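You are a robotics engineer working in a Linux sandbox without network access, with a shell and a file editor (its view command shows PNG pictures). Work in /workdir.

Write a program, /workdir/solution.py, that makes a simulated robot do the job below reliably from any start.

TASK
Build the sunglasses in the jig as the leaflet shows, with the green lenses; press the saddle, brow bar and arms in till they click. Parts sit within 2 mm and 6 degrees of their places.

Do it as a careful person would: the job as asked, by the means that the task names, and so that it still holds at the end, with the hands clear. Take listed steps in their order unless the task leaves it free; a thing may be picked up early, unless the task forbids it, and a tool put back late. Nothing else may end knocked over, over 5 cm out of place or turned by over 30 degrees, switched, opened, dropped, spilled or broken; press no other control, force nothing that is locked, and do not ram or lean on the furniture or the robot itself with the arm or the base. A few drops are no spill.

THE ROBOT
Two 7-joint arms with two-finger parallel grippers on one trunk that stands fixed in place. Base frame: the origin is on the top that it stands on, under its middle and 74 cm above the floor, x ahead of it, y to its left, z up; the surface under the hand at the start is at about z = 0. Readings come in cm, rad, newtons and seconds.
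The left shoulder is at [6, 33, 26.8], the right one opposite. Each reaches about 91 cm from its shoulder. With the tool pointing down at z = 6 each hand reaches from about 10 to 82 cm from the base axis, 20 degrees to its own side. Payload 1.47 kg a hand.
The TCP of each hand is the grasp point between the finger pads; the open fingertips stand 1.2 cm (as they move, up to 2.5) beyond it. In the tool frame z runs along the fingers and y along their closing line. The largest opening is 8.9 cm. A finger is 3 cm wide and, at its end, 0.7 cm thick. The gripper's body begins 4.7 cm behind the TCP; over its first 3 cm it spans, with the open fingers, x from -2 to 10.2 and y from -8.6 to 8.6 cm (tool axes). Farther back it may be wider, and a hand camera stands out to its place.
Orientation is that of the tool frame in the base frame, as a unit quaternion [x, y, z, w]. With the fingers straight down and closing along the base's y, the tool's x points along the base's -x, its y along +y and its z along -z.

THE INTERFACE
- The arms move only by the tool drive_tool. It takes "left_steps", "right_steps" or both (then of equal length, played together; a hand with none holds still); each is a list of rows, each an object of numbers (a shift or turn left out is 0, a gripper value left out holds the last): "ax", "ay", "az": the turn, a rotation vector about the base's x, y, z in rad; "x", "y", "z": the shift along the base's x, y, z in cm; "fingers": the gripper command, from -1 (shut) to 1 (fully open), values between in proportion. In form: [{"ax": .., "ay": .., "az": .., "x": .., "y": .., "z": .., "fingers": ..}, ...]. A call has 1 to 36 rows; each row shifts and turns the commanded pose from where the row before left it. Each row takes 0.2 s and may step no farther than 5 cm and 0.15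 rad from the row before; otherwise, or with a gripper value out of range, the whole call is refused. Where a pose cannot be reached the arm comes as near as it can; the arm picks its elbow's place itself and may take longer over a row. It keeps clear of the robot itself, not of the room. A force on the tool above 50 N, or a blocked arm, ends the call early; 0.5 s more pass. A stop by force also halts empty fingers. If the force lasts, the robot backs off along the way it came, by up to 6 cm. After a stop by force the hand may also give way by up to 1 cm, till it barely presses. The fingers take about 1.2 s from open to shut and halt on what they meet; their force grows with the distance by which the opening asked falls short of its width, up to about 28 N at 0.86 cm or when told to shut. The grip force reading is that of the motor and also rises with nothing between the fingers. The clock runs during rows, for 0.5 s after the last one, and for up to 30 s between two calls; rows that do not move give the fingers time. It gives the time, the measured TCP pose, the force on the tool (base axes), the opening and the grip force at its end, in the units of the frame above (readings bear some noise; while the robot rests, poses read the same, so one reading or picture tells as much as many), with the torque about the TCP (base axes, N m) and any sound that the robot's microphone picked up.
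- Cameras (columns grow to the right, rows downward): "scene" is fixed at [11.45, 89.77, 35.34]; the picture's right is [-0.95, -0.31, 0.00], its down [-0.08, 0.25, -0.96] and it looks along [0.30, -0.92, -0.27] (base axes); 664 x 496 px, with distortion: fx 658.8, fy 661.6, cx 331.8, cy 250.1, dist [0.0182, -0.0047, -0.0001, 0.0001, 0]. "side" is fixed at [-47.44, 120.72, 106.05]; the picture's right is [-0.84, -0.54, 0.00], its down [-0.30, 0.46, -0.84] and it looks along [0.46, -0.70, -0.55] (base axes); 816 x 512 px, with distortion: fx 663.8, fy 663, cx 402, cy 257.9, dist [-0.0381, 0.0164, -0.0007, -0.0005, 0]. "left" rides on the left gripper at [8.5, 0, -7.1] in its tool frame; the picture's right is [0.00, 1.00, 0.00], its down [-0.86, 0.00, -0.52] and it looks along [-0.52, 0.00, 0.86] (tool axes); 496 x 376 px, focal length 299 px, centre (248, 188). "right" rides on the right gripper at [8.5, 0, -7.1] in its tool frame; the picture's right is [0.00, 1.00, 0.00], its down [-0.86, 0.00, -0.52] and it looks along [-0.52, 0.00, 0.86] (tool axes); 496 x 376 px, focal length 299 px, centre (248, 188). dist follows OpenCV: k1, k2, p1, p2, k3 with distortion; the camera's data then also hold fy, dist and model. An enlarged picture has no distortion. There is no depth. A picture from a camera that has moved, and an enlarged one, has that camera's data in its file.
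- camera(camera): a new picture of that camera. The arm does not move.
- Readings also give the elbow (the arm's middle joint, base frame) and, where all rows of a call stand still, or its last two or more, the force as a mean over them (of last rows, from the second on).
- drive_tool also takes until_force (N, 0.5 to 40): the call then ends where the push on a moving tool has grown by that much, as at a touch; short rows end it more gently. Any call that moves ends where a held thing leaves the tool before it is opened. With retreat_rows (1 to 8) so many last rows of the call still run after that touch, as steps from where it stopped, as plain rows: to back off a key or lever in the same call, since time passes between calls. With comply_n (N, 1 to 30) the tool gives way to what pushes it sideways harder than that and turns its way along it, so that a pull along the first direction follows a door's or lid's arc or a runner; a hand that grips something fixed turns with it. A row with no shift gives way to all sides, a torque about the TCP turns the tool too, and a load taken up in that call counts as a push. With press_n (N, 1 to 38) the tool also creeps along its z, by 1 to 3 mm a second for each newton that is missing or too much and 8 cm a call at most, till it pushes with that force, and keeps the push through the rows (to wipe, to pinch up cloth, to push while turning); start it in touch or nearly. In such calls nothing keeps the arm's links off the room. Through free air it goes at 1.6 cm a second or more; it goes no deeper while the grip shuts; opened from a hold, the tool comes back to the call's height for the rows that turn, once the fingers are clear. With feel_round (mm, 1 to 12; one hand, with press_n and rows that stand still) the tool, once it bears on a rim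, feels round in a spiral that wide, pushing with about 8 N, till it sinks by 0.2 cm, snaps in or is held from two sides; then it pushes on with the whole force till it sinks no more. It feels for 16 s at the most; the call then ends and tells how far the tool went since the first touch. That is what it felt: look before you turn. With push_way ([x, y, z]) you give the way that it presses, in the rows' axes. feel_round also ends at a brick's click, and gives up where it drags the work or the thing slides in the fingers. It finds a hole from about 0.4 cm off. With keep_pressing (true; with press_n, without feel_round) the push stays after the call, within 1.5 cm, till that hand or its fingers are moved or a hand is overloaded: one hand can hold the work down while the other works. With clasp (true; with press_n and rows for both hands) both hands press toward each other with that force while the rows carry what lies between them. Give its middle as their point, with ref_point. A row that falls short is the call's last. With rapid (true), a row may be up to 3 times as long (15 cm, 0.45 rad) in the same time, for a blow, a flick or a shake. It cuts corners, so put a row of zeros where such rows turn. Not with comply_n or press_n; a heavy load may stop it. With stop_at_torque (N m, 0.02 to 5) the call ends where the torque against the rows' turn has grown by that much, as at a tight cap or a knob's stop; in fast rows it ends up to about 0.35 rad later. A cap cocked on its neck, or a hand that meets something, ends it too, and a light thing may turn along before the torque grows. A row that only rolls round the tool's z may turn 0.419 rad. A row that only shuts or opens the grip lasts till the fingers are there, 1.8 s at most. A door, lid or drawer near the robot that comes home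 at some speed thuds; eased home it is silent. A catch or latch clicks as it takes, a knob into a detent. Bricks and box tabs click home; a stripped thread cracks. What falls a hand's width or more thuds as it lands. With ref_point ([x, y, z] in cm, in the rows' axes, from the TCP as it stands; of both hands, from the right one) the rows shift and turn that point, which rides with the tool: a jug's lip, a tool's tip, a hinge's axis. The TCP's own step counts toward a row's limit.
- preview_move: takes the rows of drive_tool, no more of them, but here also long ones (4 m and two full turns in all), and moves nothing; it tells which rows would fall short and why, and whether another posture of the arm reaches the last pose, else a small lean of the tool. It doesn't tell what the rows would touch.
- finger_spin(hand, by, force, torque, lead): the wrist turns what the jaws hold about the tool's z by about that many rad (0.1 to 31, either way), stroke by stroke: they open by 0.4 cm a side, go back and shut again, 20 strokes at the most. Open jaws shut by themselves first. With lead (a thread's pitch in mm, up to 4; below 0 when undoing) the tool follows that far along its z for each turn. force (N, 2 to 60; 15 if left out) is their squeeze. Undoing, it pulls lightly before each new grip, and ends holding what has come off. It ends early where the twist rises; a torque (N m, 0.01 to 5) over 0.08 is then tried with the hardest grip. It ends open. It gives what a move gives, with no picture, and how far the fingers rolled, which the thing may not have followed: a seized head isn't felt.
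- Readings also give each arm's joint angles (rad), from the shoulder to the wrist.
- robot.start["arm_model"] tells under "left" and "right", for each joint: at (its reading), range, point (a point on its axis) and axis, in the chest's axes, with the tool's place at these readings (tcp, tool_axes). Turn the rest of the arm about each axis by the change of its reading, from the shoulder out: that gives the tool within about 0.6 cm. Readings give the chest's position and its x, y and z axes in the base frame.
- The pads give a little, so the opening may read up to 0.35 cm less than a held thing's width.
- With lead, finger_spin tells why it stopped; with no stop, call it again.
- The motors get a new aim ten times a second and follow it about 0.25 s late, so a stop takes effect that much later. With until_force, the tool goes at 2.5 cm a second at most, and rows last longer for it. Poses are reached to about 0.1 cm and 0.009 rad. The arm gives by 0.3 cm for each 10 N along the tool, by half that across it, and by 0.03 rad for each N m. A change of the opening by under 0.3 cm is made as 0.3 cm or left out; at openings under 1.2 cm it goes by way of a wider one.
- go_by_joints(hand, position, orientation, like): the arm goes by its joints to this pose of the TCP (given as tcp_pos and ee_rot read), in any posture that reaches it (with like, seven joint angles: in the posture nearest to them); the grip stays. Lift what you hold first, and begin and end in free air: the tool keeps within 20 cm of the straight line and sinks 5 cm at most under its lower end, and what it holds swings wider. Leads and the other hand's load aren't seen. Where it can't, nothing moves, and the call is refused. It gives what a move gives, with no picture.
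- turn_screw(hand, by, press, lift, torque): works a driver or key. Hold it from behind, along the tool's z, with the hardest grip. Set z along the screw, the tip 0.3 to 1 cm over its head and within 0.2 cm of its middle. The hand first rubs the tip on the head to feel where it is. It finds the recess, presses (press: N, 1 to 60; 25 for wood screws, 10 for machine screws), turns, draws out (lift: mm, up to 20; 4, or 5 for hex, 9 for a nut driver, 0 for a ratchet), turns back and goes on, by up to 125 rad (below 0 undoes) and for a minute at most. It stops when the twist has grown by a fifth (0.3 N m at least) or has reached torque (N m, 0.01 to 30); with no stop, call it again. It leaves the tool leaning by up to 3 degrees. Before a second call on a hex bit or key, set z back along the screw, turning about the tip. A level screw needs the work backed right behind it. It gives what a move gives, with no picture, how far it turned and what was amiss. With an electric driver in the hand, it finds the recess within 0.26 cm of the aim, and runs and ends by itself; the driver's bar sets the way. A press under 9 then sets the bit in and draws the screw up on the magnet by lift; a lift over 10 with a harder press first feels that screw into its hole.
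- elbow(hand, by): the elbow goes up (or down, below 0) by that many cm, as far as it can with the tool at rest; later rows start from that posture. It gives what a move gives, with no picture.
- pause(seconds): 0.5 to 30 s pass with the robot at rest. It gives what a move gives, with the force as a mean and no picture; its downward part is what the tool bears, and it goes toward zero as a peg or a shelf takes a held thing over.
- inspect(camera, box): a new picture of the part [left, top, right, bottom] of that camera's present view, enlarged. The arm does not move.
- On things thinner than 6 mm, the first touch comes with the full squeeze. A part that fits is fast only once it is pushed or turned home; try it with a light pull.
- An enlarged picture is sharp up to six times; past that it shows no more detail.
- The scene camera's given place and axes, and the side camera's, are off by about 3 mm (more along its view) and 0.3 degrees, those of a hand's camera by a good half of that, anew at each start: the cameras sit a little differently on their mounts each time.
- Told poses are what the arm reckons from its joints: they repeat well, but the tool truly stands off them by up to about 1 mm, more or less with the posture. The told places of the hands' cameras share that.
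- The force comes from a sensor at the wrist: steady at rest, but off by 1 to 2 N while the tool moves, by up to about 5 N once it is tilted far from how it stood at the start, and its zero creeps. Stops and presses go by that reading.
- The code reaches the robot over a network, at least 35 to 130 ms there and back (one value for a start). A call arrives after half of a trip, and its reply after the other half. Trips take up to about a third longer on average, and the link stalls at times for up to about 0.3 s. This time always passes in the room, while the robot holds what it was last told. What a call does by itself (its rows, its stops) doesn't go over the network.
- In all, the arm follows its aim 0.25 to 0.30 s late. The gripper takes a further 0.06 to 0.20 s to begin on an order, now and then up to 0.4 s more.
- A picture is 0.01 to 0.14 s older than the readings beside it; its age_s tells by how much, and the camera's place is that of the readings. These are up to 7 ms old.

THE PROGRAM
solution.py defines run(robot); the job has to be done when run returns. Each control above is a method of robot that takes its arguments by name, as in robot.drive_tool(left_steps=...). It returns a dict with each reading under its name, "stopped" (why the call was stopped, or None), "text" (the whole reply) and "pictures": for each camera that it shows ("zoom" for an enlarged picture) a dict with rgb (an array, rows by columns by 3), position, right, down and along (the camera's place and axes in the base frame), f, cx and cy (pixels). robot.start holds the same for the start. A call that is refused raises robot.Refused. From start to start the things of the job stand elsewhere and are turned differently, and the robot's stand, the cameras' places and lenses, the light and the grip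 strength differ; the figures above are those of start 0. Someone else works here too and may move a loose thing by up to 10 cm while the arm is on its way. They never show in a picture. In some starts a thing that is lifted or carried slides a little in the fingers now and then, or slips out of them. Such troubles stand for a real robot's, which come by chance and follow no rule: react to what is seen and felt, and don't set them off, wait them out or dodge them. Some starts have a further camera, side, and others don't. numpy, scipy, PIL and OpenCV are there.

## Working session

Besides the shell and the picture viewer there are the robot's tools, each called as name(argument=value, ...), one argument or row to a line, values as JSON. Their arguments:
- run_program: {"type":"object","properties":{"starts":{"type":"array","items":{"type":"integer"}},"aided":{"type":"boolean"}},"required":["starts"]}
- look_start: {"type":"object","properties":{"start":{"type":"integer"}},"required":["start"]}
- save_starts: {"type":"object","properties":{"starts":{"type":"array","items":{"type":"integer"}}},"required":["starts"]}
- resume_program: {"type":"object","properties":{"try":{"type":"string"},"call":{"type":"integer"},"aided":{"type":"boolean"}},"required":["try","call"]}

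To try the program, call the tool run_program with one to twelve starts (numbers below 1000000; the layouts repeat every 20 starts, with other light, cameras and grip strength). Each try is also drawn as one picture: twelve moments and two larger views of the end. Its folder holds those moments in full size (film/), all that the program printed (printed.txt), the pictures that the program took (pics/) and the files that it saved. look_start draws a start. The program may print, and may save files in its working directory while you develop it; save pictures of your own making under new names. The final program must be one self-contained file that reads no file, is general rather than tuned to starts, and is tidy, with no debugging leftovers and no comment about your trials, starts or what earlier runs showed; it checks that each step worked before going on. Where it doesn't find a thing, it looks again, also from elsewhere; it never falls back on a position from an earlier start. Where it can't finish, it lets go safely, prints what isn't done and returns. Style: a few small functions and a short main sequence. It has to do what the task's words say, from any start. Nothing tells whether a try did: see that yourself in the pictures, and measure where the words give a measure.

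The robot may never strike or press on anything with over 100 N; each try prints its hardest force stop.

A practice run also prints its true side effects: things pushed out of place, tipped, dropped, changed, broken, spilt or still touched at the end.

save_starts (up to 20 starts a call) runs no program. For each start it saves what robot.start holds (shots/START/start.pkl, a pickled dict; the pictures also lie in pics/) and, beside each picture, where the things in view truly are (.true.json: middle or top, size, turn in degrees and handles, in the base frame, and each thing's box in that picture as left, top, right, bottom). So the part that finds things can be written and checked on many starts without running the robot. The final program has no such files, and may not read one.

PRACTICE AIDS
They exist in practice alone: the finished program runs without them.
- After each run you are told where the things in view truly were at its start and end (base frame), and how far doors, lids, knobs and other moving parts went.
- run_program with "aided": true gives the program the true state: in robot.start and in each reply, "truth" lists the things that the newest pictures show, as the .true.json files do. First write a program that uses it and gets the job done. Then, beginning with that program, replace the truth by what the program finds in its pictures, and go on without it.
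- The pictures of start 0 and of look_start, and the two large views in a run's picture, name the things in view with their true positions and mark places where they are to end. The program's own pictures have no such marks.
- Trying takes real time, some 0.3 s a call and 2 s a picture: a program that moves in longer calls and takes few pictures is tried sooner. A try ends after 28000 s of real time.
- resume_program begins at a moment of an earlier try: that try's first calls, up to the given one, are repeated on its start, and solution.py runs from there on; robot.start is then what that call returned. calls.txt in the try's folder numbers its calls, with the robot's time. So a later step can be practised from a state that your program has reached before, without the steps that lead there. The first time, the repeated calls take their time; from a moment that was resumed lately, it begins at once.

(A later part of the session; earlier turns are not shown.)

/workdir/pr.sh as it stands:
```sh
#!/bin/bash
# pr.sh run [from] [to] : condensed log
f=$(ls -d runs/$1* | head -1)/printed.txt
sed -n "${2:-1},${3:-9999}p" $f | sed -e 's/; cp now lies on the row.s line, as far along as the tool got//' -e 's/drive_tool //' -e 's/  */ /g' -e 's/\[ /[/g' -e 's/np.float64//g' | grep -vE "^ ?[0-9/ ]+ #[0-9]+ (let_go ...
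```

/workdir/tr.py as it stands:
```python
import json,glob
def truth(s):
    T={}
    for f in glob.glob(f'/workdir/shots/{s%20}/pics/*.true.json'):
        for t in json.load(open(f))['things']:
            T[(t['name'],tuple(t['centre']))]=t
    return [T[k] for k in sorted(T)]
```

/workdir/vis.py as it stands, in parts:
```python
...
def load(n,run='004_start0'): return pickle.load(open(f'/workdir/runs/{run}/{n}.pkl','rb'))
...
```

```bash
cd /workdir && W=200 ./pr.sh 036_start112 | tail -n +1 | cut -c1-200 | sed -n 1,140p
```

```text
 0/ 0 #0 survey 
 3/ 4 #4 jig [36.05 0.36 -90.3 ] L [29.82 30.3 -64.25] R [35.54 -30.03 -74.61] leaf [53. 1. -2.] -59.0 74.0
 3/ 4 #4 calibrate 
 34/ 23 #18 mounts [-0.04 -0.05 -0.22 0.18 -0.04 -0.12] [0.02 0.06 -0.17 0.23 -0.04 0.05]
 34/ 23 #18 survey 
 34/ 24 #20 jig [35.91 0.34 -90.22] L [29.59 30.11 -64.17] R [35.33 -29.94 -74.61] leaf [53. 1. -2.] -59.0 74.0
 34/ 24 #20 stock_take 
 39/ 27 #22 green [(2.7), (-8.8)]
 48/ 35 #29 seen d001_front [0.0, 0.64] (array([37.39, 17.95, 1.01]), 'low 0.03', '')
 57/ 42 #35 seen d002_saddle [0.0, 0.78] (array([26.64, 26.54, 1.6 ]), 'low 1.26', '')
 57/ 42 #35 ===== frame front state 35
 62/ 46 #39 seen d003_front [0.55] (array([37.44, 17.93, 1.02]), 'low 0.00', array([-0.03, -0.04, 0.06, -1.07, -0.07, 0.21]))
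 62/ 64 #39 left grasp 38 w1.10 open 2.50 tilt 4
 86/ 76 #43 coverage 0.97 d004_ready
 89/ 79 #45 width 1.12
 90/ 82 #47 >> {} stopped in row 5 (left hand): the held thing left the tool; cp is now the measured one [45. 20.92 10.18] [0.3 0.2 -0.1]
 92/ 82 #47 !!!!! TROUBLE the frame front slipped out of the fingers
Trouble: the frame front slipped out of the fingers
 92/ 82 #47 survey 
 96/ 87 #52 jig [35.92 0.36 -90.17] L [29.59 30.1 -64.24] R [35.36 -29.94 -74.61] leaf [53. 1. -2.] -59.0 74.0
 96/ 87 #52 ===== frame front state 52
 103/ 94 #58 seen d005_front [0.0, 0.68] (array([37.58, 18.17, 1.02]), 'low 0.04', '')
 103/ 115 #58 left grasp 38 w1.10 open 2.50 tilt 3
 132/ 129 #62 coverage 0.94 d006_ready
 136/ 131 #64 width 1.12
 138/ 136 #66 hand_over frame front
 138/ 136 #66 plan_hand_over frame front
 138/ 137 #66 ('grasp 0 w0.69', array([42.91, 2.09, 16.45]), array([-0. , -0.71, -0.71]), array([-0. , 0.71, -0.71]))
 152/ 165 #72 meas d007_front [0.67] moved [0.03 0.3 0.08 -0.27 -0.53 2.21] vs seat [-2.44 5.07 10.92 -34.89 35.34 -82.31] jig [-0.09 -0.03 -0.01 -0.12] 0.76/92 0.64/336
 155/ 170 #75 meas d008_front [0.68] moved [0.01 -0.03 0. -0.16 0.02 -0.02] vs seat [-2.44 5.05 10.92 -34.88 35.44 -82.3 ] jig [-0.01 -0.01 0.03 0. ] 0.72/92 0.64/292
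 160/ 178 #77 width 0.73
 180/ 212 #84 observer left [-0. 180.] 180 tilt 40
 180/ 215 #86 meas d009_front [0.63] moved [0.03 0.02 0.03 0.09 0.01 -0.18] vs seat [0. 0.02 6.47 0. 0.07 -0.25] jig [0.03 0.01 0.04 0.05] 0.64/216 0.66/271
 183/ 223 #90 meas d010_front [0.58] moved [-0.01 0.04 0.02 0.59 -0.06 0.11] vs seat [0.03 0.05 1. 0.65 0.1 -0.21] jig [-0.01 0.02 0.02 0.07] 0.60/186 0.70/181
 185/ 226 #91 settle 0 [0.03 -0.03 -0.03]
 185/ 229 #92 >> {'until_force': 3} stopped in row 4 (right hand): FORCE [29.92 0.53 6.25] [-0.3 -0.2 0.3]
 187/ 231 #94 meas d011_front [0.55] moved [0.02 -0. 0.02 -0.02 -0.19 -0.02] vs seat [0.01 0.01 -0.05 0.15 -0.03 -0.26] jig [0. 0.01 0.02 0.03] 0.60/174 0.66/159
 191/ 237 #99 meas d012_front [0.6] moved [-0. 0.03 -0.02 0.59 0. 0.05] vs seat [0.01 0.04 -0.05 0.64 -0.03 -0.21] jig [0. 0. -0.01 0.01] 0.62/163 0.66/271
 191/ 237 #99 ===== green lens state 99
 202/ 245 #106 seen d013_lens [0.73] (array([35.8 , -21.19, 3.41]), 'low 1.51', array([-0.13, 0.01, 0.01, 0.16, -0.29, 0.25]))
 202/ 245 #106 right grasp 0 w0.22 open 1.62 tilt 0
 209/ 249 #110 coverage 0.73 d014_ready
 212/ 252 #112 width 0.2
 224/ 266 #118 observer left [-0. 180.] 180 tilt 40
 224/ 267 #120 meas d015_lens [0.62] moved [0.01 0.01 0.07 -0.8 -0.06 0.52] vs seat [-0.03 0.06 9.27 -0.78 0.06 0.71] jig [-0.01 0. 0.02 -0.1 ] 0.69/267 | 0.71/230
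 228/ 272 #124 meas d016_lens [0.57] moved [0.05 0.03 0.06 0.05 -0.49 -0.04] vs seat [0.06 -0.04 3.78 0.28 -0.57 0.09] jig [-0. -0.01 -0. 0.05] 0.71/16 0.73/132 | 0.69/159 0.68/107
 232/ 277 #129 settle 4 [-0.03 0.01 -0.04]
 232/ 281 #130 >> {'until_force': 3} stopped in row 13 (right hand): FORCE [29.8 -2.9 6.75] [-0.1 -0.3 0.8]
 235/ 283 #132 meas d017_lens [0.64] moved [0.01 -0.03 -0.04 -0.38 0.26 0.15] vs seat [-0.02 -0.01 0.02 -0.43 0.36 -0.22] jig [0.02 0.02 -0.01 0.08] 0.50/52 0.65/89 | 0.78/151 0.78/67
 239/ 287 #137 meas d018_lens [0.64] moved [-0.04 -0.07 -0.01 -1.4 0.12 -0.82] vs seat [-0.04 -0.08 0. -1.67 0.52 -1.04] jig [-0.02 -0.01 -0. 0.06] 0.50/51 0.69/106 | 0.76/189 0.77/154
 239/ 287 #137 ===== green lens state 137
 250/ 294 #144 seen d019_lens [0.61] (array([24.63, -24.38, 3.42]), 'low 1.52', array([-0.04, -0.06, 0.02, -1.25, 0.14, -0.23]))
 250/ 296 #144 right grasp 7 w0.22 open 1.62 tilt 20
 258/ 301 #148 coverage 0.75 d020_ready
 261/ 303 #150 width 0.2
 275/ 320 #156 observer left [-1. 179.] 180 tilt 40
 275/ 322 #158 meas d021_lens [0.64] moved [-0.05 -0.08 -0.43 0.3 0.24 0.45] vs seat [-0.09 -0.12 8.75 0.23 0.13 0.56] jig [0.04 0. -0.04 -0.11] 0.73/294 | 0.66/82
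 278/ 327 #162 meas d022_lens [0.72] moved [0.05 0.08 -0.03 0.71 -1.03 0.44] vs seat [0.02 0.12 3.66 0.44 -0.75 0.45] jig [0.01 -0. 0.03 -0.01] 0.52/15 0.68/88 | 0.65/150 0.72/101
 281/ 330 #165 settle 2 [-0. 0.02 -0.01]
 281/ 335 #166 >> {'until_force': 3} stopped in row 13 (right hand): FORCE [29.83 3.16 7.44] [-0.1 -0.2 0.2]
 284/ 337 #168 meas d023_lens [0.69] moved [-0.08 0. -0.01 -0.24 1.18 -0.21] vs seat [-0.05 -0.01 0.02 -0.38 0.7 -0.15] jig [-0. -0.02 -0. 0.01] 0.66/48 0.62/58 | 0.73/162 0.45/79
 288/ 341 #173 meas d024_lens [0.72] moved [0.05 -0.08 -0.02 -0.48 -0.82 -0.67] vs seat [0.01 -0.1 -0.01 -1.02 -0.16 -0.67] jig [0. 0.01 0.01 -0.07] 0.62/48 0.59/67 | 0.78/139 0.62/230
 288/ 341 #173 ===== nose saddle state 173
 297/ 347 #179 seen d025_saddle [0.78] (array([26.74, 26.55, 1.62]), 'low 1.31', array([-0.07, 0.02, 0.06, -0.82, 0.39, 1.39]))
 297/ 349 #179 left grasp 1 w1.02 open 2.42 tilt 18
 306/ 354 #183 coverage 0.99 d026_ready
 309/ 356 #185 width 0.95
 323/ 369 #192 observer right [-90. 90.] 96 tilt 40
 323/ 371 #194 meas d027_saddle [0.63] moved [0.02 -0.06 0.02 -1.25 -1.55 0.17] vs seat [0.06 0.71 6.55 -1.22 -1.54 0.34] jig [-0.02 -0. -0.01 -0.06] 0.75/111 | 0.56/83 0.58/127
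 326/ 376 #198 meas d028_saddle [0.67] moved [-0.01 -0.05 -0.01 0.61 -0.35 1.08] vs seat [0.05 0.72 0.97 0.88 -0.41 0.88] jig [0.01 0.02 0.07 -0.02] 0.38/48 0.65/72 | 0.74/88 0.42/121
 328/ 377 #199 settle 0 [-0. -0.02 0.02]
 328/ 379 #200 >> {'until_force': 3} stopped in row 4 (left hand): FORCE [32.55 0.31 7.21] [0.2 0.3 1. ]
 329/ 382 #201 >> {'press_n': 5.8} [32.57 0.3 7.19] [-0.3 1. 5.3]
 332/ 385 #202 >> {'press_n': 1.0} [32.56 0.31 7.2 ] [-0.2 0.4 0.7]
 333/ 386 #204 meas d029_saddle [0.63] moved [0.01 0.01 -0.03 -0.66 0.67 0.8 ] vs seat [0.08 0.02 0.38 -1.01 0.65 1.02] jig [-0.02 -0. 0.05 -0.01] 0.47/42 0.65/53 | 0.60/103 0.71/83
 336/ 391 #209 meas d030_saddle [0.68] moved [-0.02 0. 0.04 0.5 -0.23 -1.29] vs seat [-0.01 0.63 0.97 0.47 -0.06 -1.23] jig [0.02 -0. 0.01 0.02] 0.44/47 0.63/71 | 0.69/130 0.66/148
 341/ 396 #214 settle 4 [-0.02 -0.02 0.02]
 341/ 397 #215 >> {'until_force': 3} stopped in row 4 (left hand): FORCE [32.56 0.31 7.2 ] [0. 0.2 0.8]
 342/ 401 #216 >> {'press_n': 5.8} [32.58 0.3 7.17] [0. 1. 5.5]
 345/ 437 #217 >> {'press_n': 9.8, 'feel_round': 2} the left tool went since the first touch: [-0.03, 0.16, -0.28] [32.54 0.47 6.87] [-2. -0.2 8.5]
 362/ 440 #218 >> {'press_n': 1.0} [32.58 0.53 6.95] [-0.3 -0.9 0.8]
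 363/ 442 #220 meas d031_saddle [0.69] moved [0.04 -0.02 -0.01 -0.66 0.55 1.26] vs seat [-0.04 -0.01 0.11 -0.23 0.4 1.24] jig [-0.01 -0. 0.02 -0.02] 0.47/44 0.70/56 | 0.60/86 0.64/99
 367/ 445 #223 press nose saddle
 377/ 450 #228 settle 0 0.032517051292710875
 377/ 453 #229 >> {'press_n': 14.6} [29.31 0.41 8.4 ] [2. -0.9 14.1]
 380/ 459 #230 >> {'press_n': 25.6} heard: snap [30. 0.72 7.77] [0.7 -0.1 26.5]
 382/ 461 #231 >> {'press_n': 1.0} stopped in row 3 (right hand): the held thing left the tool; cp is now the measured one [29.76 0.54 8.14] [-1.3 -1.8 3.6]
 398/ 470 #238 meas d032_saddle [0.68] moved [0.05 0.03 -0.02 0.28 -0.19 0.57] vs seat [-0.01 0.01 0.04 -0.07 0.16 1.51] jig [0. 0.01 -0.04 0.08] 0.69/4 0.79/46 | 0.79/103 0.66/93
 398/ 470 #238 ===== brow bar state 238
 403/ 475 #242 seen d033_bar [0.48, 0.72] (array([30.13, 30.37, 2.88]), 'low 1.95', array([-0.01, 0.1 , 0.03, -1.14, -0.18, 0.09]))
 403/ 475 #242 left grasp 1 w0.70 open 2.10 tilt 1
 410/ 479 #246 coverage 0.66 d034_ready
 413/ 481 #248 width 0.73
 425/ 492 #254 observer right [-180. 0.] 180 tilt 40
 425/ 494 #256 meas d035_bar [0.58] moved [-0.04 0.09 -0.2 8.42 -0.11 0.74] vs seat [0.03 0.14 6.61 8.39 -0.09 0.62] jig [-0.02 -0.03 -0.1 0.07] 0.67/282 0.64/48 | 0.74/23 0.61/204
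 428/ 500 #260 meas d036_bar [0.67] moved [0.02 -0.03 0.01 -7.01 0.13 -1.04] vs seat [0.05 -0.05 1.32 -7. 0.07 -0.93] jig [-0.03 -0.01 -0.03 0.06] 0.66/170 0.61/106 | 0.70/53 0.64/217
 430/ 505 #263 seen d037_bar [0.27, 0.11] NONE
 430/ 505 #263 !!!!! TROUBLE the brow bar is not seen where it should be
Trouble: the brow bar is not seen where it should be
 430/ 505 #263 survey 
 442/ 519 #270 jig [35.9 0.35 -90.16] L [29.58 30.12 -64.09] R [35.24 -29.99 -74.32] leaf [53. 1. -2.] -59.0 74.0
 442/ 519 #270 ===== brow bar state 270
 453/ 530 #274 observer right [180. 360.] 180 tilt 40
 453/ 532 #276 meas d038_bar [0.6] moved [-0.07 -0.06 -0.55 0.86 -0.01 0.39] vs seat [0. -0.02 6.21 0.71 0.09 0.49] jig [-0.05 -0.01 0.01 0.1 ] 0.70/277 0.64/46 | 0.71/51 0.59/199
 456/ 538 #280 seen d039_bar [0.28, 0.15] NONE
 456/ 538 #280 !!!!! TROUBLE the brow bar is not seen where it should be
Trouble: the brow bar is not seen where it should be
 456/ 538 #280 survey 
 460/ 543 #282 >> go_by_joints {} heard: thud | stopped (left hand): the held thing left the tool; cp is now the measured one [32.55 8.65 30.27] [-0.3 -0.1 0.1]
 471/ 551 #287 jig [35.91 0.35 -90.23] L [29.64 30.13 -64.16] R [35.23 -29.99 -74.36] leaf [53. 1. -2.] -59.0 74.0
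 471/ 551 #287 ===== brow bar state 287
 477/ 558 #293 seen d040_bar [0.0, 0.1] NONE
 483/ 563 #297 seen d041_bar [0.0, 0.0] NONE
 492/ 570 #303 seen d042_bar [0.0, 0.02] NONE
 499/ 574 #307 seen d043_bar [0.0, 0.0] NONE
 518/ 587 #314 seen d044_bar [0.0, 0.19] NONE
 536/ 598 #320 seen d045_bar [0.0, 0.0] NONE
 547/ 606 #325 seen d046_bar [0.0, 0.21] NONE
 558/ 612 #330 !!!!! TROUBLE the right hand has no view of a place
Trouble: the right hand has no view of a place
 558/ 612 #330 survey 
 564/ 617 #333 jig [35.91 0.36 -90.23] L [29.63 30.1 -64.22] R [35.24 -29.96 -74.34] leaf [53. 1. -2.] -59.0 74.0
 564/ 617 #333 ===== brow bar state 333
 572/ 624 #339 seen d047_bar [0.0, 0.13] NONE
 578/ 630 #343 seen d048_bar [0.0, 0.07] NONE
 586/ 637 #349 seen d049_bar [0.0, 0.12] NONE
 605/ 649 #356 seen d050_bar [0.0, 0.21] NONE
 623/ 661 #362 seen d051_bar [0.0, 0.0] NONE
 635/ 670 #366 seen d052_bar [0.0, 0.0] NONE
 652/ 680 #372 !!!!! TROUBLE the right hand has no view of a place
Trouble: the right hand has no view of a place
Not done: brow bar, temple arm, temple arm
 658/ 682 #373 END [1, 1, 1, 1, 0, 0, 0]
```

View /workdir/runs/036_start112/d039_bar.jpg

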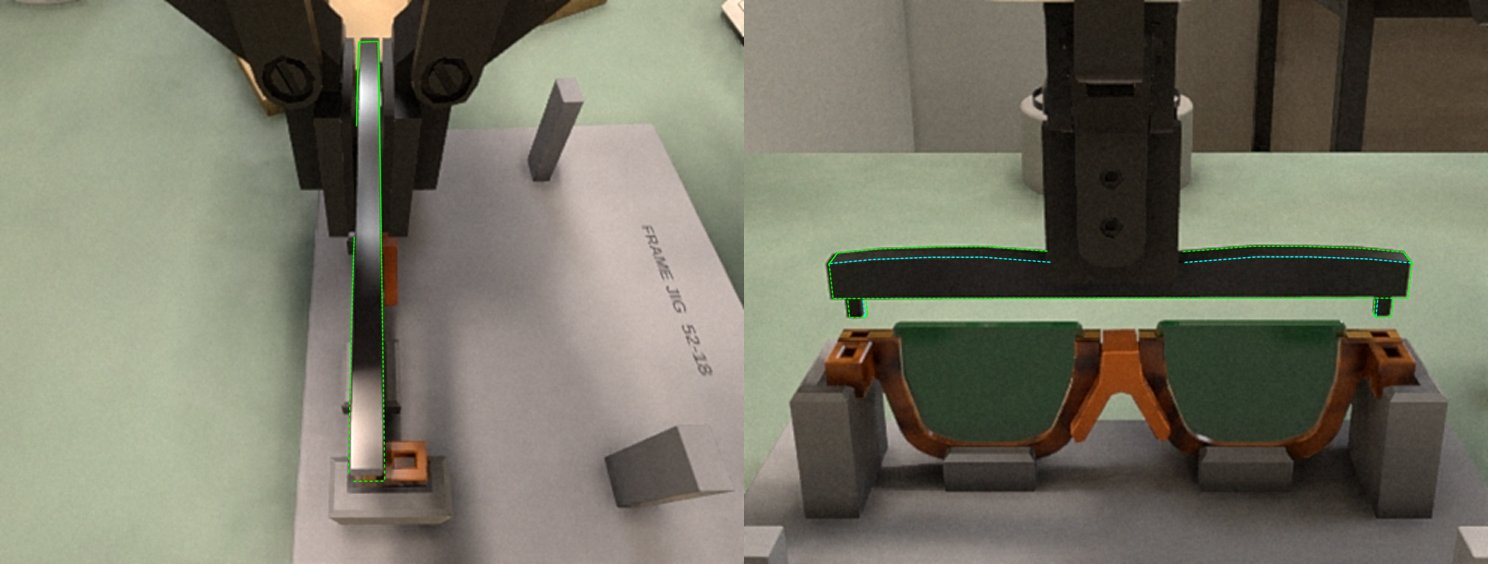

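```bash
cd /workdir && ls runs | tail -12; grep -c "REFUSED" runs/03[3-8]*/printed.txt; grep -l "held thing left" runs/*/printed.txt; cut -c1-220 runs/038*/printed.txt | head -50
```

```text
030_start0
031_start0
032_start0
033_start0
034_start0
035_start0
036_start101
036_start106
036_start112
036_start115
037_start101
038_start101
runs/033_start0/printed.txt:0
runs/034_start0/printed.txt:0
runs/035_start0/printed.txt:12
runs/036_start101/printed.txt:105
runs/036_start106/printed.txt:85
runs/036_start112/printed.txt:0
runs/036_start115/printed.txt:0
runs/037_start101/printed.txt:0
runs/038_start101/printed.txt:0
runs/030_start0/printed.txt
runs/036_start101/printed.txt
runs/036_start106/printed.txt
runs/036_start112/printed.txt
OK  False [ 51.92 -17.25  25.97] [-0.36 -0.38  0.57  2.57 -1.25 -0.01  1.58] [-1.01 -0.64  1.05  2.39 -1.78 -0.41  2.29]
NO  False [ 56.39 -32.43  31.84] [-0.7  -0.46  0.66  2.48 -1.28  0.15  1.95] it found no way there; nothing moved
NO  False [ 49.91 -13.83  24.71] [ 0.16 -0.31  0.28  2.54 -0.78  0.33  1.29] it found no way there; nothing moved
OK  False [ 57.68 -26.59  36.97] [-0.71 -0.44  0.67  2.6  -0.5  -0.39  1.95] [-0.92 -0.5   0.78  2.55 -0.8  -0.45  2.27]
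NO  False [ 38.6  -26.4   21.48] [ 0.2  -0.44  0.    2.5   0.    1.1   1.95] it found no way there; nothing moved
OK  True [ 52.42 -20.58  27.99] [-0.71 -0.44  0.67  2.6  -1.25 -0.39  1.95] [-0.64 -0.42  0.61  2.6  -1.23 -0.36  1.92]
NO  True [ 53.36 -25.11  26.39] [-0.71 -0.44  0.67  2.6  -1.25 -0.2   1.95] it found no way there; nothing moved
NO  True [ 53.55 -29.88  25.3 ] [-0.71 -0.44  0.67  2.6  -1.25 -0.01  1.95] it found no way there; nothing moved
OK  True [ 52.55 -33.92  24.04] [-0.71 -0.44  0.67  2.6  -1.5   0.15  1.95] [-0.73 -0.45  0.69  2.6  -1.5   0.13  1.95]
OK  True [ 42.78 -11.04  21.91] [-0.36 -0.38  0.57  2.57 -1.84 -0.39  1.58] [-0.38 -0.38  0.58  2.57 -1.84 -0.4   1.58]
  405/  21 #1  >> drive_tool {} heard: thud [ 46.6  -21.96  21.06] [-1.  -1.  -0.3]
dropped
OK  True [ 51.92 -17.25  25.97] [-0.36 -0.38  0.57  2.57 -1.25 -0.01  1.58] [-0.38 -0.38  0.59  2.57 -1.24 -0.02  1.57]
OK  True [ 56.39 -32.43  31.84] [-0.7  -0.46  0.66  2.48 -1.28  0.15  1.95] [-0.69 -0.46  0.66  2.48 -1.27  0.16  1.94]
OK  True [ 49.91 -13.83  24.71] [ 0.16 -0.31  0.28  2.54 -0.78  0.33  1.29] [ 0.12 -0.32  0.32  2.54 -0.74  0.32  1.26]
OK  True [ 57.68 -26.59  36.97] [-0.71 -0.44  0.67  2.6  -0.5  -0.39  1.95] [-0.69 -0.44  0.66  2.6  -0.46 -0.38  1.92]
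OK  True [ 38.6  -26.4   21.48] [ 0.2  -0.44  0.    2.5   0.    1.1   1.95] [ 0.16 -0.44  0.04  2.5   0.02  1.1   1.94]
```

```bash
cd /workdir && python - <<'E'
import pickle,numpy as np
s=pickle.load(open('shots/0/start.pkl','rb'))
np.set_printoptions(precision=2,suppress=True)
m=s['arm_model']['right']
for k in m: print(k,np.array(m[k]).round(2).tolist())
E
grep REFUSED runs/036_start10[16]/printed.txt | sed 's/  */ /g' | cut -c1-260 | awk 'NR<=6 || NR%12==0' | head -20
```

```text
at [0.78, -0.27, -0.12, 2.09, -0.03, 1.32, -2.47]
range [[-3.05, 3.05], [-2.02, 2.06], [-3.05, 3.05], [-0.05, 3.16], [-3.05, 3.05], [-1.66, 3.11], [-3.05, 3.05]]
point [[6.0, -33.0, 0.0], [6.0, -33.0, 0.0], [0.41, -38.49, 28.24], [4.44, -35.42, 29.63], [32.13, -13.84, 28.71], [32.13, -13.84, 28.71], [38.09, -9.13, 19.02]]
axis [[0.0, 0.0, 1.0], [-0.7, 0.71, 0.0], [-0.19, -0.19, 0.96], [-0.61, 0.79, 0.03], [0.76, 0.6, -0.25], [-0.62, 0.78, -0.0], [0.0, -0.0, -1.0]]
runs/036_start101/printed.txt: 403/ 400 #268 REFUSED go_by_joints it found no way there; nothing moved [ 25.84 -35.04 13.15] [-1.33 -0.53 0.93 2.65 -2.62 -0.91 2.43] -> [ 51.55 -17.12 26.51] [-0.27 -0.38 0.47 2.57 -1.31 -0.02 1.61]
runs/036_start101/printed.txt: 403/ 400 #268 REFUSED go_by_joints it found no way there; nothing moved [ 25.84 -35.04 13.15] [-1.33 -0.53 0.93 2.65 -2.62 -0.91 2.43] -> [ 54.83 -26.14 32. ] [-0.27 -0.41 0.47 2.46 -0.91 0.41 1.61]
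runs/036_start101/printed.txt: 405/ 402 #269 REFUSED go_by_joints it found no way there; nothing moved [ 46.56 -21.94 21. ] [-0.7 -0.44 0.66 2.6 -1.83 -0.38 1.95] -> [ 49.81 -14. 24.69] [ 0.16 -0.31 0.28 2.54 -0.78 0.33 1.29]
runs/036_start101/printed.txt: 405/ 402 #269 REFUSED go_by_joints it found no way there; nothing moved [ 46.56 -21.94 21. ] [-0.7 -0.44 0.66 2.6 -1.83 -0.38 1.95] -> [ 56.41 -32.56 31.8 ] [-0.7 -0.46 0.66 2.48 -1.28 0.15 1.95]
runs/036_start101/printed.txt: 405/ 402 #269 REFUSED go_by_joints it found no way there; nothing moved [ 46.56 -21.94 21. ] [-0.7 -0.44 0.66 2.6 -1.83 -0.38 1.95] -> [ 56.23 -19.9 31.5 ] [-0.16 -0.31 0.32 2.45 -1.12 0.08 1.74]
runs/036_start101/printed.txt: 405/ 403 #269 REFUSED go_by_joints it found no way there; nothing moved [ 46.56 -21.94 21. ] [-0.7 -0.44 0.66 2.6 -1.83 -0.38 1.95] -> [ 51.3 -15.53 25.22] [-0.14 -0.34 0.51 2.55 -0.86 0.24 1.33]
runs/036_start101/printed.txt: 405/ 404 #269 REFUSED go_by_joints it found no way there; nothing moved [ 46.56 -21.94 21. ] [-0.7 -0.44 0.66 2.6 -1.83 -0.38 1.95] -> [ 52.33 -17.91 25.6 ] [-0.45 -0.39 0.66 2.57 -1.22 -0. 1.55]
runs/036_start101/printed.txt: 405/ 408 #269 REFUSED go_by_joints it found no way there; nothing moved [ 46.56 -21.94 21. ] [-0.7 -0.44 0.66 2.6 -1.83 -0.38 1.95] -> [ 60.16 -26.32 39.99] [-0.53 -0.38 0.61 2.29 -1.14 0.25 1.51]
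runs/036_start101/printed.txt: 405/ 411 #269 REFUSED go_by_joints it found no way there; nothing moved [ 46.56 -21.94 21. ] [-0.7 -0.44 0.66 2.6 -1.83 -0.38 1.95] -> [ 56.31 -34.76 37.48] [-0.62 -0.51 0.59 2.43 -1.19 0.32 0.49]
runs/036_start101/printed.txt: 405/ 415 #269 REFUSED go_by_joints it found no way there; nothing moved [ 46.56 -21.94 21. ] [-0.7 -0.44 0.66 2.6 -1.83 -0.38 1.95] -> [ 58.09 -34.32 41.66] [-0.32 -0.42 0.32 2.32 -1.08 0.37 0.61]
runs/036_start101/printed.txt: 405/ 418 #269 REFUSED go_by_joints it found no way there; nothing moved [ 46.56 -21.94 21. ] [-0.7 -0.44 0.66 2.6 -1.83 -0.38 1.95] -> [ 58.39 -27.66 42.71] [-0.68 -0.51 0.82 2.25 -0.96 0.49 1.58]
runs/036_start101/printed.txt: 405/ 422 #269 REFUSED go_by_joints it found no way there; nothing moved [ 46.56 -21.94 21. ] [-0.7 -0.44 0.66 2.6 -1.83 -0.38 1.95] -> [ 53.58 -20.76 32.05] [-0.07 -0.41 0.38 2.47 -0.92 0.4 1.25]
runs/036_start101/printed.txt: 405/ 425 #269 REFUSED go_by_joints it found no way there; nothing moved [ 46.56 -21.94 21. ] [-0.7 -0.44 0.66 2.6 -1.83 -0.38 1.95] -> [ 60.16 -26.32 39.99] [-0.53 -0.38 0.61 2.29 -1.14 0.25 1.51]
runs/036_start101/printed.txt: 405/ 429 #269 REFUSED go_by_joints it found no way there; nothing moved [ 46.56 -21.94 21. ] [-0.7 -0.44 0.66 2.6 -1.83 -0.38 1.95] -> [ 56.31 -34.76 37.48] [-0.62 -0.51 0.59 2.43 -1.19 0.32 0.49]
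runs/036_start106/printed.txt: 442/ 468 #268 REFUSED go_by_joints it found no way there; nothing moved [ 28.09 -19.41 16.75] [-0.38 -0.85 0.89 2.65 0.53 1.31 -0.1 ] -> [ 25.99 -23.33 10.65] [-0.45 -1.21 1.01 2.95 0.95 1.31 -0.07]
runs/036_start106/printed.txt: 527/ 533 #320 REFUSED go_by_joints it found no way there; nothing moved [42.33 -5.15 22.71] [-0.28 -0.3 0.63 2.5 -1.79 -0.34 -0.76] -> [53.69 -3.64 31.36] [ 0.18 -0.16 0.3 2.31 -1.09 0.11 -1.06]
runs/036_start106/printed.txt: 527/ 536 #320 REFUSED go_by_joints it found no way there; nothing moved [42.33 -5.15 22.71] [-0.28 -0.3 0.63 2.5 -1.79 -0.34 -0.76] -> [ 54.75 -22.12 37.41] [-0.22 -0.41 0.56 2.3 -0.81 0.64 -1.3 ]
runs/036_start106/printed.txt: 527/ 540 #320 REFUSED go_by_joints it found no way there; nothing moved [42.33 -5.15 22.71] [-0.28 -0.3 0.63 2.5 -1.79 -0.34 -0.76] -> [ 58.93 -20.25 40.6 ] [-0.17 -0.33 0.43 2.24 -0.99 0.4 -1.19]
runs/036_start106/printed.txt: 533/ 546 #322 REFUSED go_by_joints it found no way there; nothing moved [42.4 -5.28 22.7 ] [-0.28 -0.3 0.63 2.5 -1.78 -0.34 -0.77] -> [22. 4. 13.2] [ 1.42 -0.08 -0.26 2.43 -0.03 0.79 -0.39]
runs/036_start106/printed.txt: 534/ 551 #323 REFUSED go_by_joints it found no way there; nothing moved [42.41 -5.28 22.71] [-0.28 -0.3 0.63 2.5 -1.78 -0.34 -0.76] -> [ 54.32 -12.84 32.19] [-0.28 -0.36 0.63 2.41 -1.25 0.18 -0.76]Traceback (most recent call last):
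  File "<stdin>", line 5, in <module>
numpy._core._exceptions._UFuncOutputCastingError: Cannot cast ufunc 'multiply' output from dtype('float64') to dtype('bool') with casting rule 'same_kind'
```

```bash
cd /workdir && ls runs/036_start112/pics | sed -n '60,100p' | tr '\n' ' '; cat mont.py; grep -n "camera" runs/036_start112/calls.txt | tail -12 | cut -c1-100
```

```text
076_zoom.png 088_zoom.json 088_zoom.png 089_zoom.json 089_zoom.png 091_zoom.json 091_zoom.png 092_zoom.json 092_zoom.png 105_zoom.json 105_zoom.png 106_zoom.json 106_zoom.png 109_zoom.json 109_zoom.png 110_zoom.json 110_zoom.png 113_zoom.json 113_zoom.png 114_zoom.json 114_zoom.png 119_zoom.json 119_zoom.png 120_zoom.json 120_zoom.png 126_zoom.json 126_zoom.png 128_zoom.json 128_zoom.png 132_zoom.json 132_zoom.png 143_zoom.json 143_zoom.png 144_zoom.json 144_zoom.png 147_zoom.json 147_zoom.png 148_zoom.json 148_zoom.png 156_zoom.json 156_zoom.png import sys,cv2,numpy as np
def mont(out,cols,files,scale=1,flip=False):
    ims=[]
    for f in files:
        im=cv2.imread(f)
        if flip: im=im[::-1,::-1].copy()
        im=cv2.resize(im,None,fx=scale,fy=scale,interpolation=cv2.INTER_CUBIC if scale>1 else cv2.INTER_AREA)
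        cv2.putText(im,f.split('/')[-1][:-4],(4,16),0,0.55,(0,0,255),2); ims.append(im)
    H=max(i.shape[0] for i in ims); W=max(i.shape[1] for i in ims)
    rows=(len(ims)+cols-1)//cols
    m=np.zeros((rows*H,cols*W,3),np.uint8)
    for k,i in enumerate(ims): m[k//cols*H:k//cols*H+i.shape[0],k%cols*W:k%cols*W+i.shape[1]]=i
    cv2.imwrite(out,m)
if __name__=='__main__':
    mont('/workdir/v/a.png',int(sys.argv[1]),sys.argv[4:],float(sys.argv[2]),sys.argv[3]=='f')
310:310 509.9 s camera
316:316 524.0 s camera
327:327 550.3 s camera
330:330 557.8 s camera
332:332 563.5 s camera
333:333 563.6 s camera
335:335 566.7 s camera
345:345 582.2 s camera
352:352 597.0 s camera
358:358 611.1 s camera
369:369 644.7 s camera
372:372 652.2 s camera
```

```bash
cd /workdir && ls runs/036_start112/pics/*.png | grep -v zoom | tail -16 | tr '\n' ' '; python mont.py 3 0.9 f $(ls runs/036_start112/pics/*.png | grep -v zoom | tail -14 | head -6)
```

```text
runs/036_start112/pics/323_left.png runs/036_start112/pics/324_right.png runs/036_start112/pics/326_left.png runs/036_start112/pics/337_left.png runs/036_start112/pics/349_right.png runs/036_start112/pics/355_right.png runs/036_start112/pics/367_left.png runs/036_start112/pics/370_right.png runs/036_start112/pics/373_left.png runs/036_start112/pics/374_right.png runs/036_start112/pics/376_left.png runs/036_start112/pics/386_left.png runs/036_start112/pics/394_right.png runs/036_start112/pics/400_right.png runs/036_start112/pics/412_left.png runs/036_start112/pics/415_right.png 
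```

View /workdir/v/a.png

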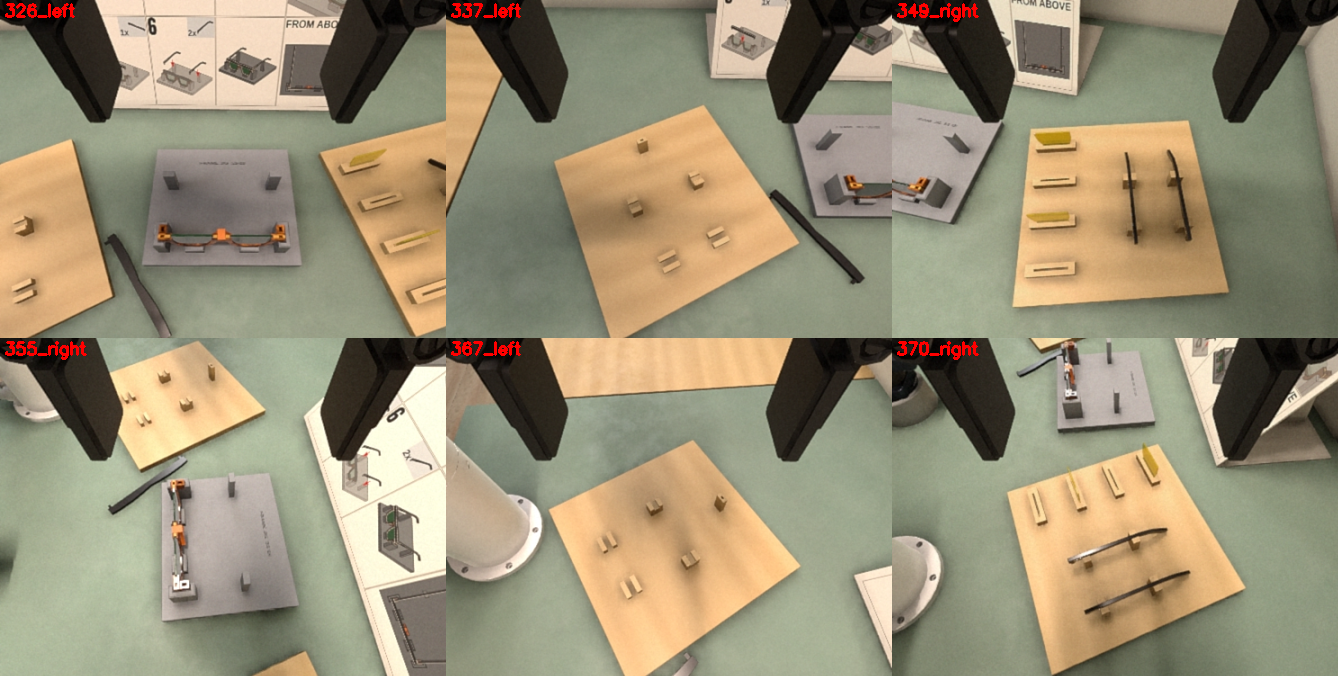

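```bash
cd /workdir && cat ds.py vis.py | head -90; cat runs/036_start112/pics/337_left.json | cut -c1-400; ls runs/036_start112 | grep -v jpg | tr '\n' ' '; sed -n '294,300p' runs/036_start112/calls.txt
```

```text
from vis import *
from tr import truth
import os
RUNS=[f'020_start{s}' for s in (42,44,45,47,48,50,51,52,55,56,57,59)]+[f'019_start{s}' for s in (21,23,26)]
def pose(t): return shift(*t['centre'][:2])@turn('z',t['yaw'])
def mk(p,m): return View(p,m,[Body(hand_shape(round(p['wl'],1),False),p['TL']),Body(hand_shape(round(p['wr'],1),False),p['TR'])])
class D:
    def __init__(s,run):
        s.run=run; s.n=int(run.split('start')[1]); s.T={t['name']:t for t in truth(s.n)}; s.all=truth(s.n)
        f=f'/workdir/v/cal_{run}.pkl'
        s.m={k:Body(None,np.eye(4),[.2]*3+[.003]*3) for k in ('left','right')}
        s.jig=Body(JIG,pose(s.T['frame jig']),[.3,.3,.01,.0005,.0005,.02])
        if os.path.exists(f): s.m['left'].T,s.m['right'].T,s.jig.T=pickle.load(open(f,'rb'))
        else:
            V=[v for k in s.m for v in s.views('jig_'+k,k)]
            fit(V,[s.jig],cameras=list(s.m.values()),reaches=(.3,.15,.08,.04,.03))
            pickle.dump((s.m['left'].T,s.m['right'].T,s.jig.T),open(f,'wb'))
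    def views(s,name,side): return [mk(pickle.load(open(f,'rb')),s.m[side]) for f in sorted(glob.glob(f'/workdir/runs/{s.run}/{name}*.pkl'))]
def tw(T):
    v=to_twist(T); return np.r_[v[:3],np.degrees(v[3:])]
if __name__=='__main__':
    for r in RUNS:
        d=D(r); print(r,tw(d.jig.T),tw(d.m['left'].T),tw(d.m['right'].T))
import pickle,glob
for f in sorted(glob.glob('/workdir/src/[a-dg]_*.py')): exec(compile(open(f).read(),f,'exec'))
def load(n,run='004_start0'): return pickle.load(open(f'/workdir/runs/{run}/{n}.pkl','rb'))
def draw(view,bodies,blockers=(),k=2,flip=True):
    im=cv2.resize(view.rgb[...,::-1],None,fx=k,fy=k,interpolation=cv2.INTER_CUBIC)
    for b in bodies:
        s=Sighting(view,b,(*bodies,*blockers),0.02)
        if not len(s.points): continue
        for uv,n,c in zip(s.uv,s.normal,s.contour):
            t=n[::-1]*[1,-1]; p=(uv+.5)*k-.5
            cv2.line(im,tuple(np.round((p-2*t)*16).astype(int)),tuple(np.round((p+2*t)*16).astype(int)),(0,255,0) if c else (255,255,0),1,cv2.LINE_AA,4)
    return im[::-1,::-1].copy() if flip else im
def sheet(ims,cols,out='/workdir/v/a.png'):
    H=max(i.shape[0] for i in ims); W=max(i.shape[1] for i in ims)
    m=np.zeros(((len(ims)+cols-1)//cols*H,cols*W,3),np.uint8)
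    for k,i in enumerate(ims): m[k//cols*H:k//cols*H+i.shape[0],k%cols*W:k%cols*W+i.shape[1]]=i
    cv2.imwrite(out,m)
def tune(make,p,views,bodies,target,cameras=(),blockers=(),sig=0.1,reaches=(0.06,0.04,0.03,0.02,0.02),fixed=()):
    """fit shape parameters p (dict) of make(p) jointly with poses; target: bodies that have this shape"""
    keys=[k for k in p if k not in fixed]; p0=dict(p)
    from scipy.spatial import cKDTree
    for reach in reaches:
        sh=make(p)
        for b in target: b.shape=sh
        alt=[make({**p,k:p[k]+0.004}) for k in keys]
        free=[b for b in (*bodies,*cameras) if b.give is not None]; col={id(b):slice(6*i,6*i+6) for i,b in enumerate(free)}; n0=6*len(free)
        S=[s for s in (Sighting(v,b,(*getattr(v,'only',bodies),*blockers),reach) for v in views for b in getattr(v,'only',bodies)) if len(s.points)]
        for s in S:
            s.D=None
            if s.body in target:
                eye=apply(inv(s.body.T),s.view.T[:3,3]); D=[]
                o=sh.outline(eye); _,j=cKDTree(o[0]).query(s.points); tg=o[2][j]
                for a in alt:
                    q=a.outline(eye); d,i=cKDTree(np.c_[q[0],q[2]*.5]).query(np.c_[s.points,tg*.5]); dd=q[0][i]-s.points
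                    dd-=tg*(dd*tg).sum(1)[:,None]; dd[np.linalg.norm(dd,axis=1)>0.012]=0
                    D.append(dd/0.004)
                s.D=np.array(D); s.base=s.points.copy()
        dp=np.zeros(len(keys))
        for it in range(8):
            H=np.diag(np.concatenate([b.give**-2. for b in free]+[np.full(len(keys),sig**-2.)]))
            g=-H@np.concatenate([to_twist(inv(b.guess)@b.T) for b in free]+[np.array([p[k]-p0[k] for k in keys])+dp])
            for s in S:
                if s.D is not None: s.points=s.base+np.einsum('k,knj->nj',dp,s.D)
                gap,w,slope,cam=s.pull(reach); local=slope@(inv(s.view.T)@s.body.T)[:3,:3]
                J=np.zeros((len(gap),len(g)))
                if id(s.body) in col: J[:,col[id(s.body)]]=np.c_[local,np.cross(s.points,local)]
                for c in s.view.mount,s.view.slop:
                    if id(c) in col: J[:,col[id(c)]]=-np.c_[slope,np.cross(cam,slope)]
                if s.D is not None: J[:,n0:]=np.einsum('knj,nj->nk',s.D,local)
                w=w/(2+reach*s.scale)**2; H+=J.T@(J*w[:,None]); g+=J.T@(gap*w)
            st=np.linalg.solve(H,g); dp+=st[n0:]
            for b in free: b.T=b.T@from_twist(st[col[id(b)]])
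        for k,d in zip(keys,dp): p[k]+=d
    sd=np.sqrt(np.diag(np.linalg.inv(H)))[n0:]
    for b in target: b.shape=make(p)
    print(' '.join(f'{k}={p[k]:.3f}'+('?' if s>0.03 else '') for k,s in zip(keys,sd)))
    return p
np.set_printoptions(precision=3,suppress=True,linewidth=160)
{"position": [16.34, 30.11, 35.39], "right": [-0.0036, 1.0, -0.0031], "down": [0.884, 0.0047, 0.4674], "along": [0.4674, -0.0011, -0.8841], "f": 298.8, "cx": 248.0, "cy": 188.0, "age_s": 0.128}
calls.txt film film.png pics printed.txt solution.py state137.pkl state173.pkl state238.pkl state270.pkl state287.pkl state333.pkl state35.pkl state52.pkl state99.pkl 294 480.9 s go_by_joints
295 481.0 s inspect
296 483.3 s go_by_joints
297 483.4 s inspect
298 487.5 s go_by_joints
299 487.6 s camera
300 489.5 s go_by_joints
```

```bash
cd /workdir && python mont.py 2 0.5 n runs/036_start112/d04[0-6]_bar.jpg
```

```text
(no output)
```

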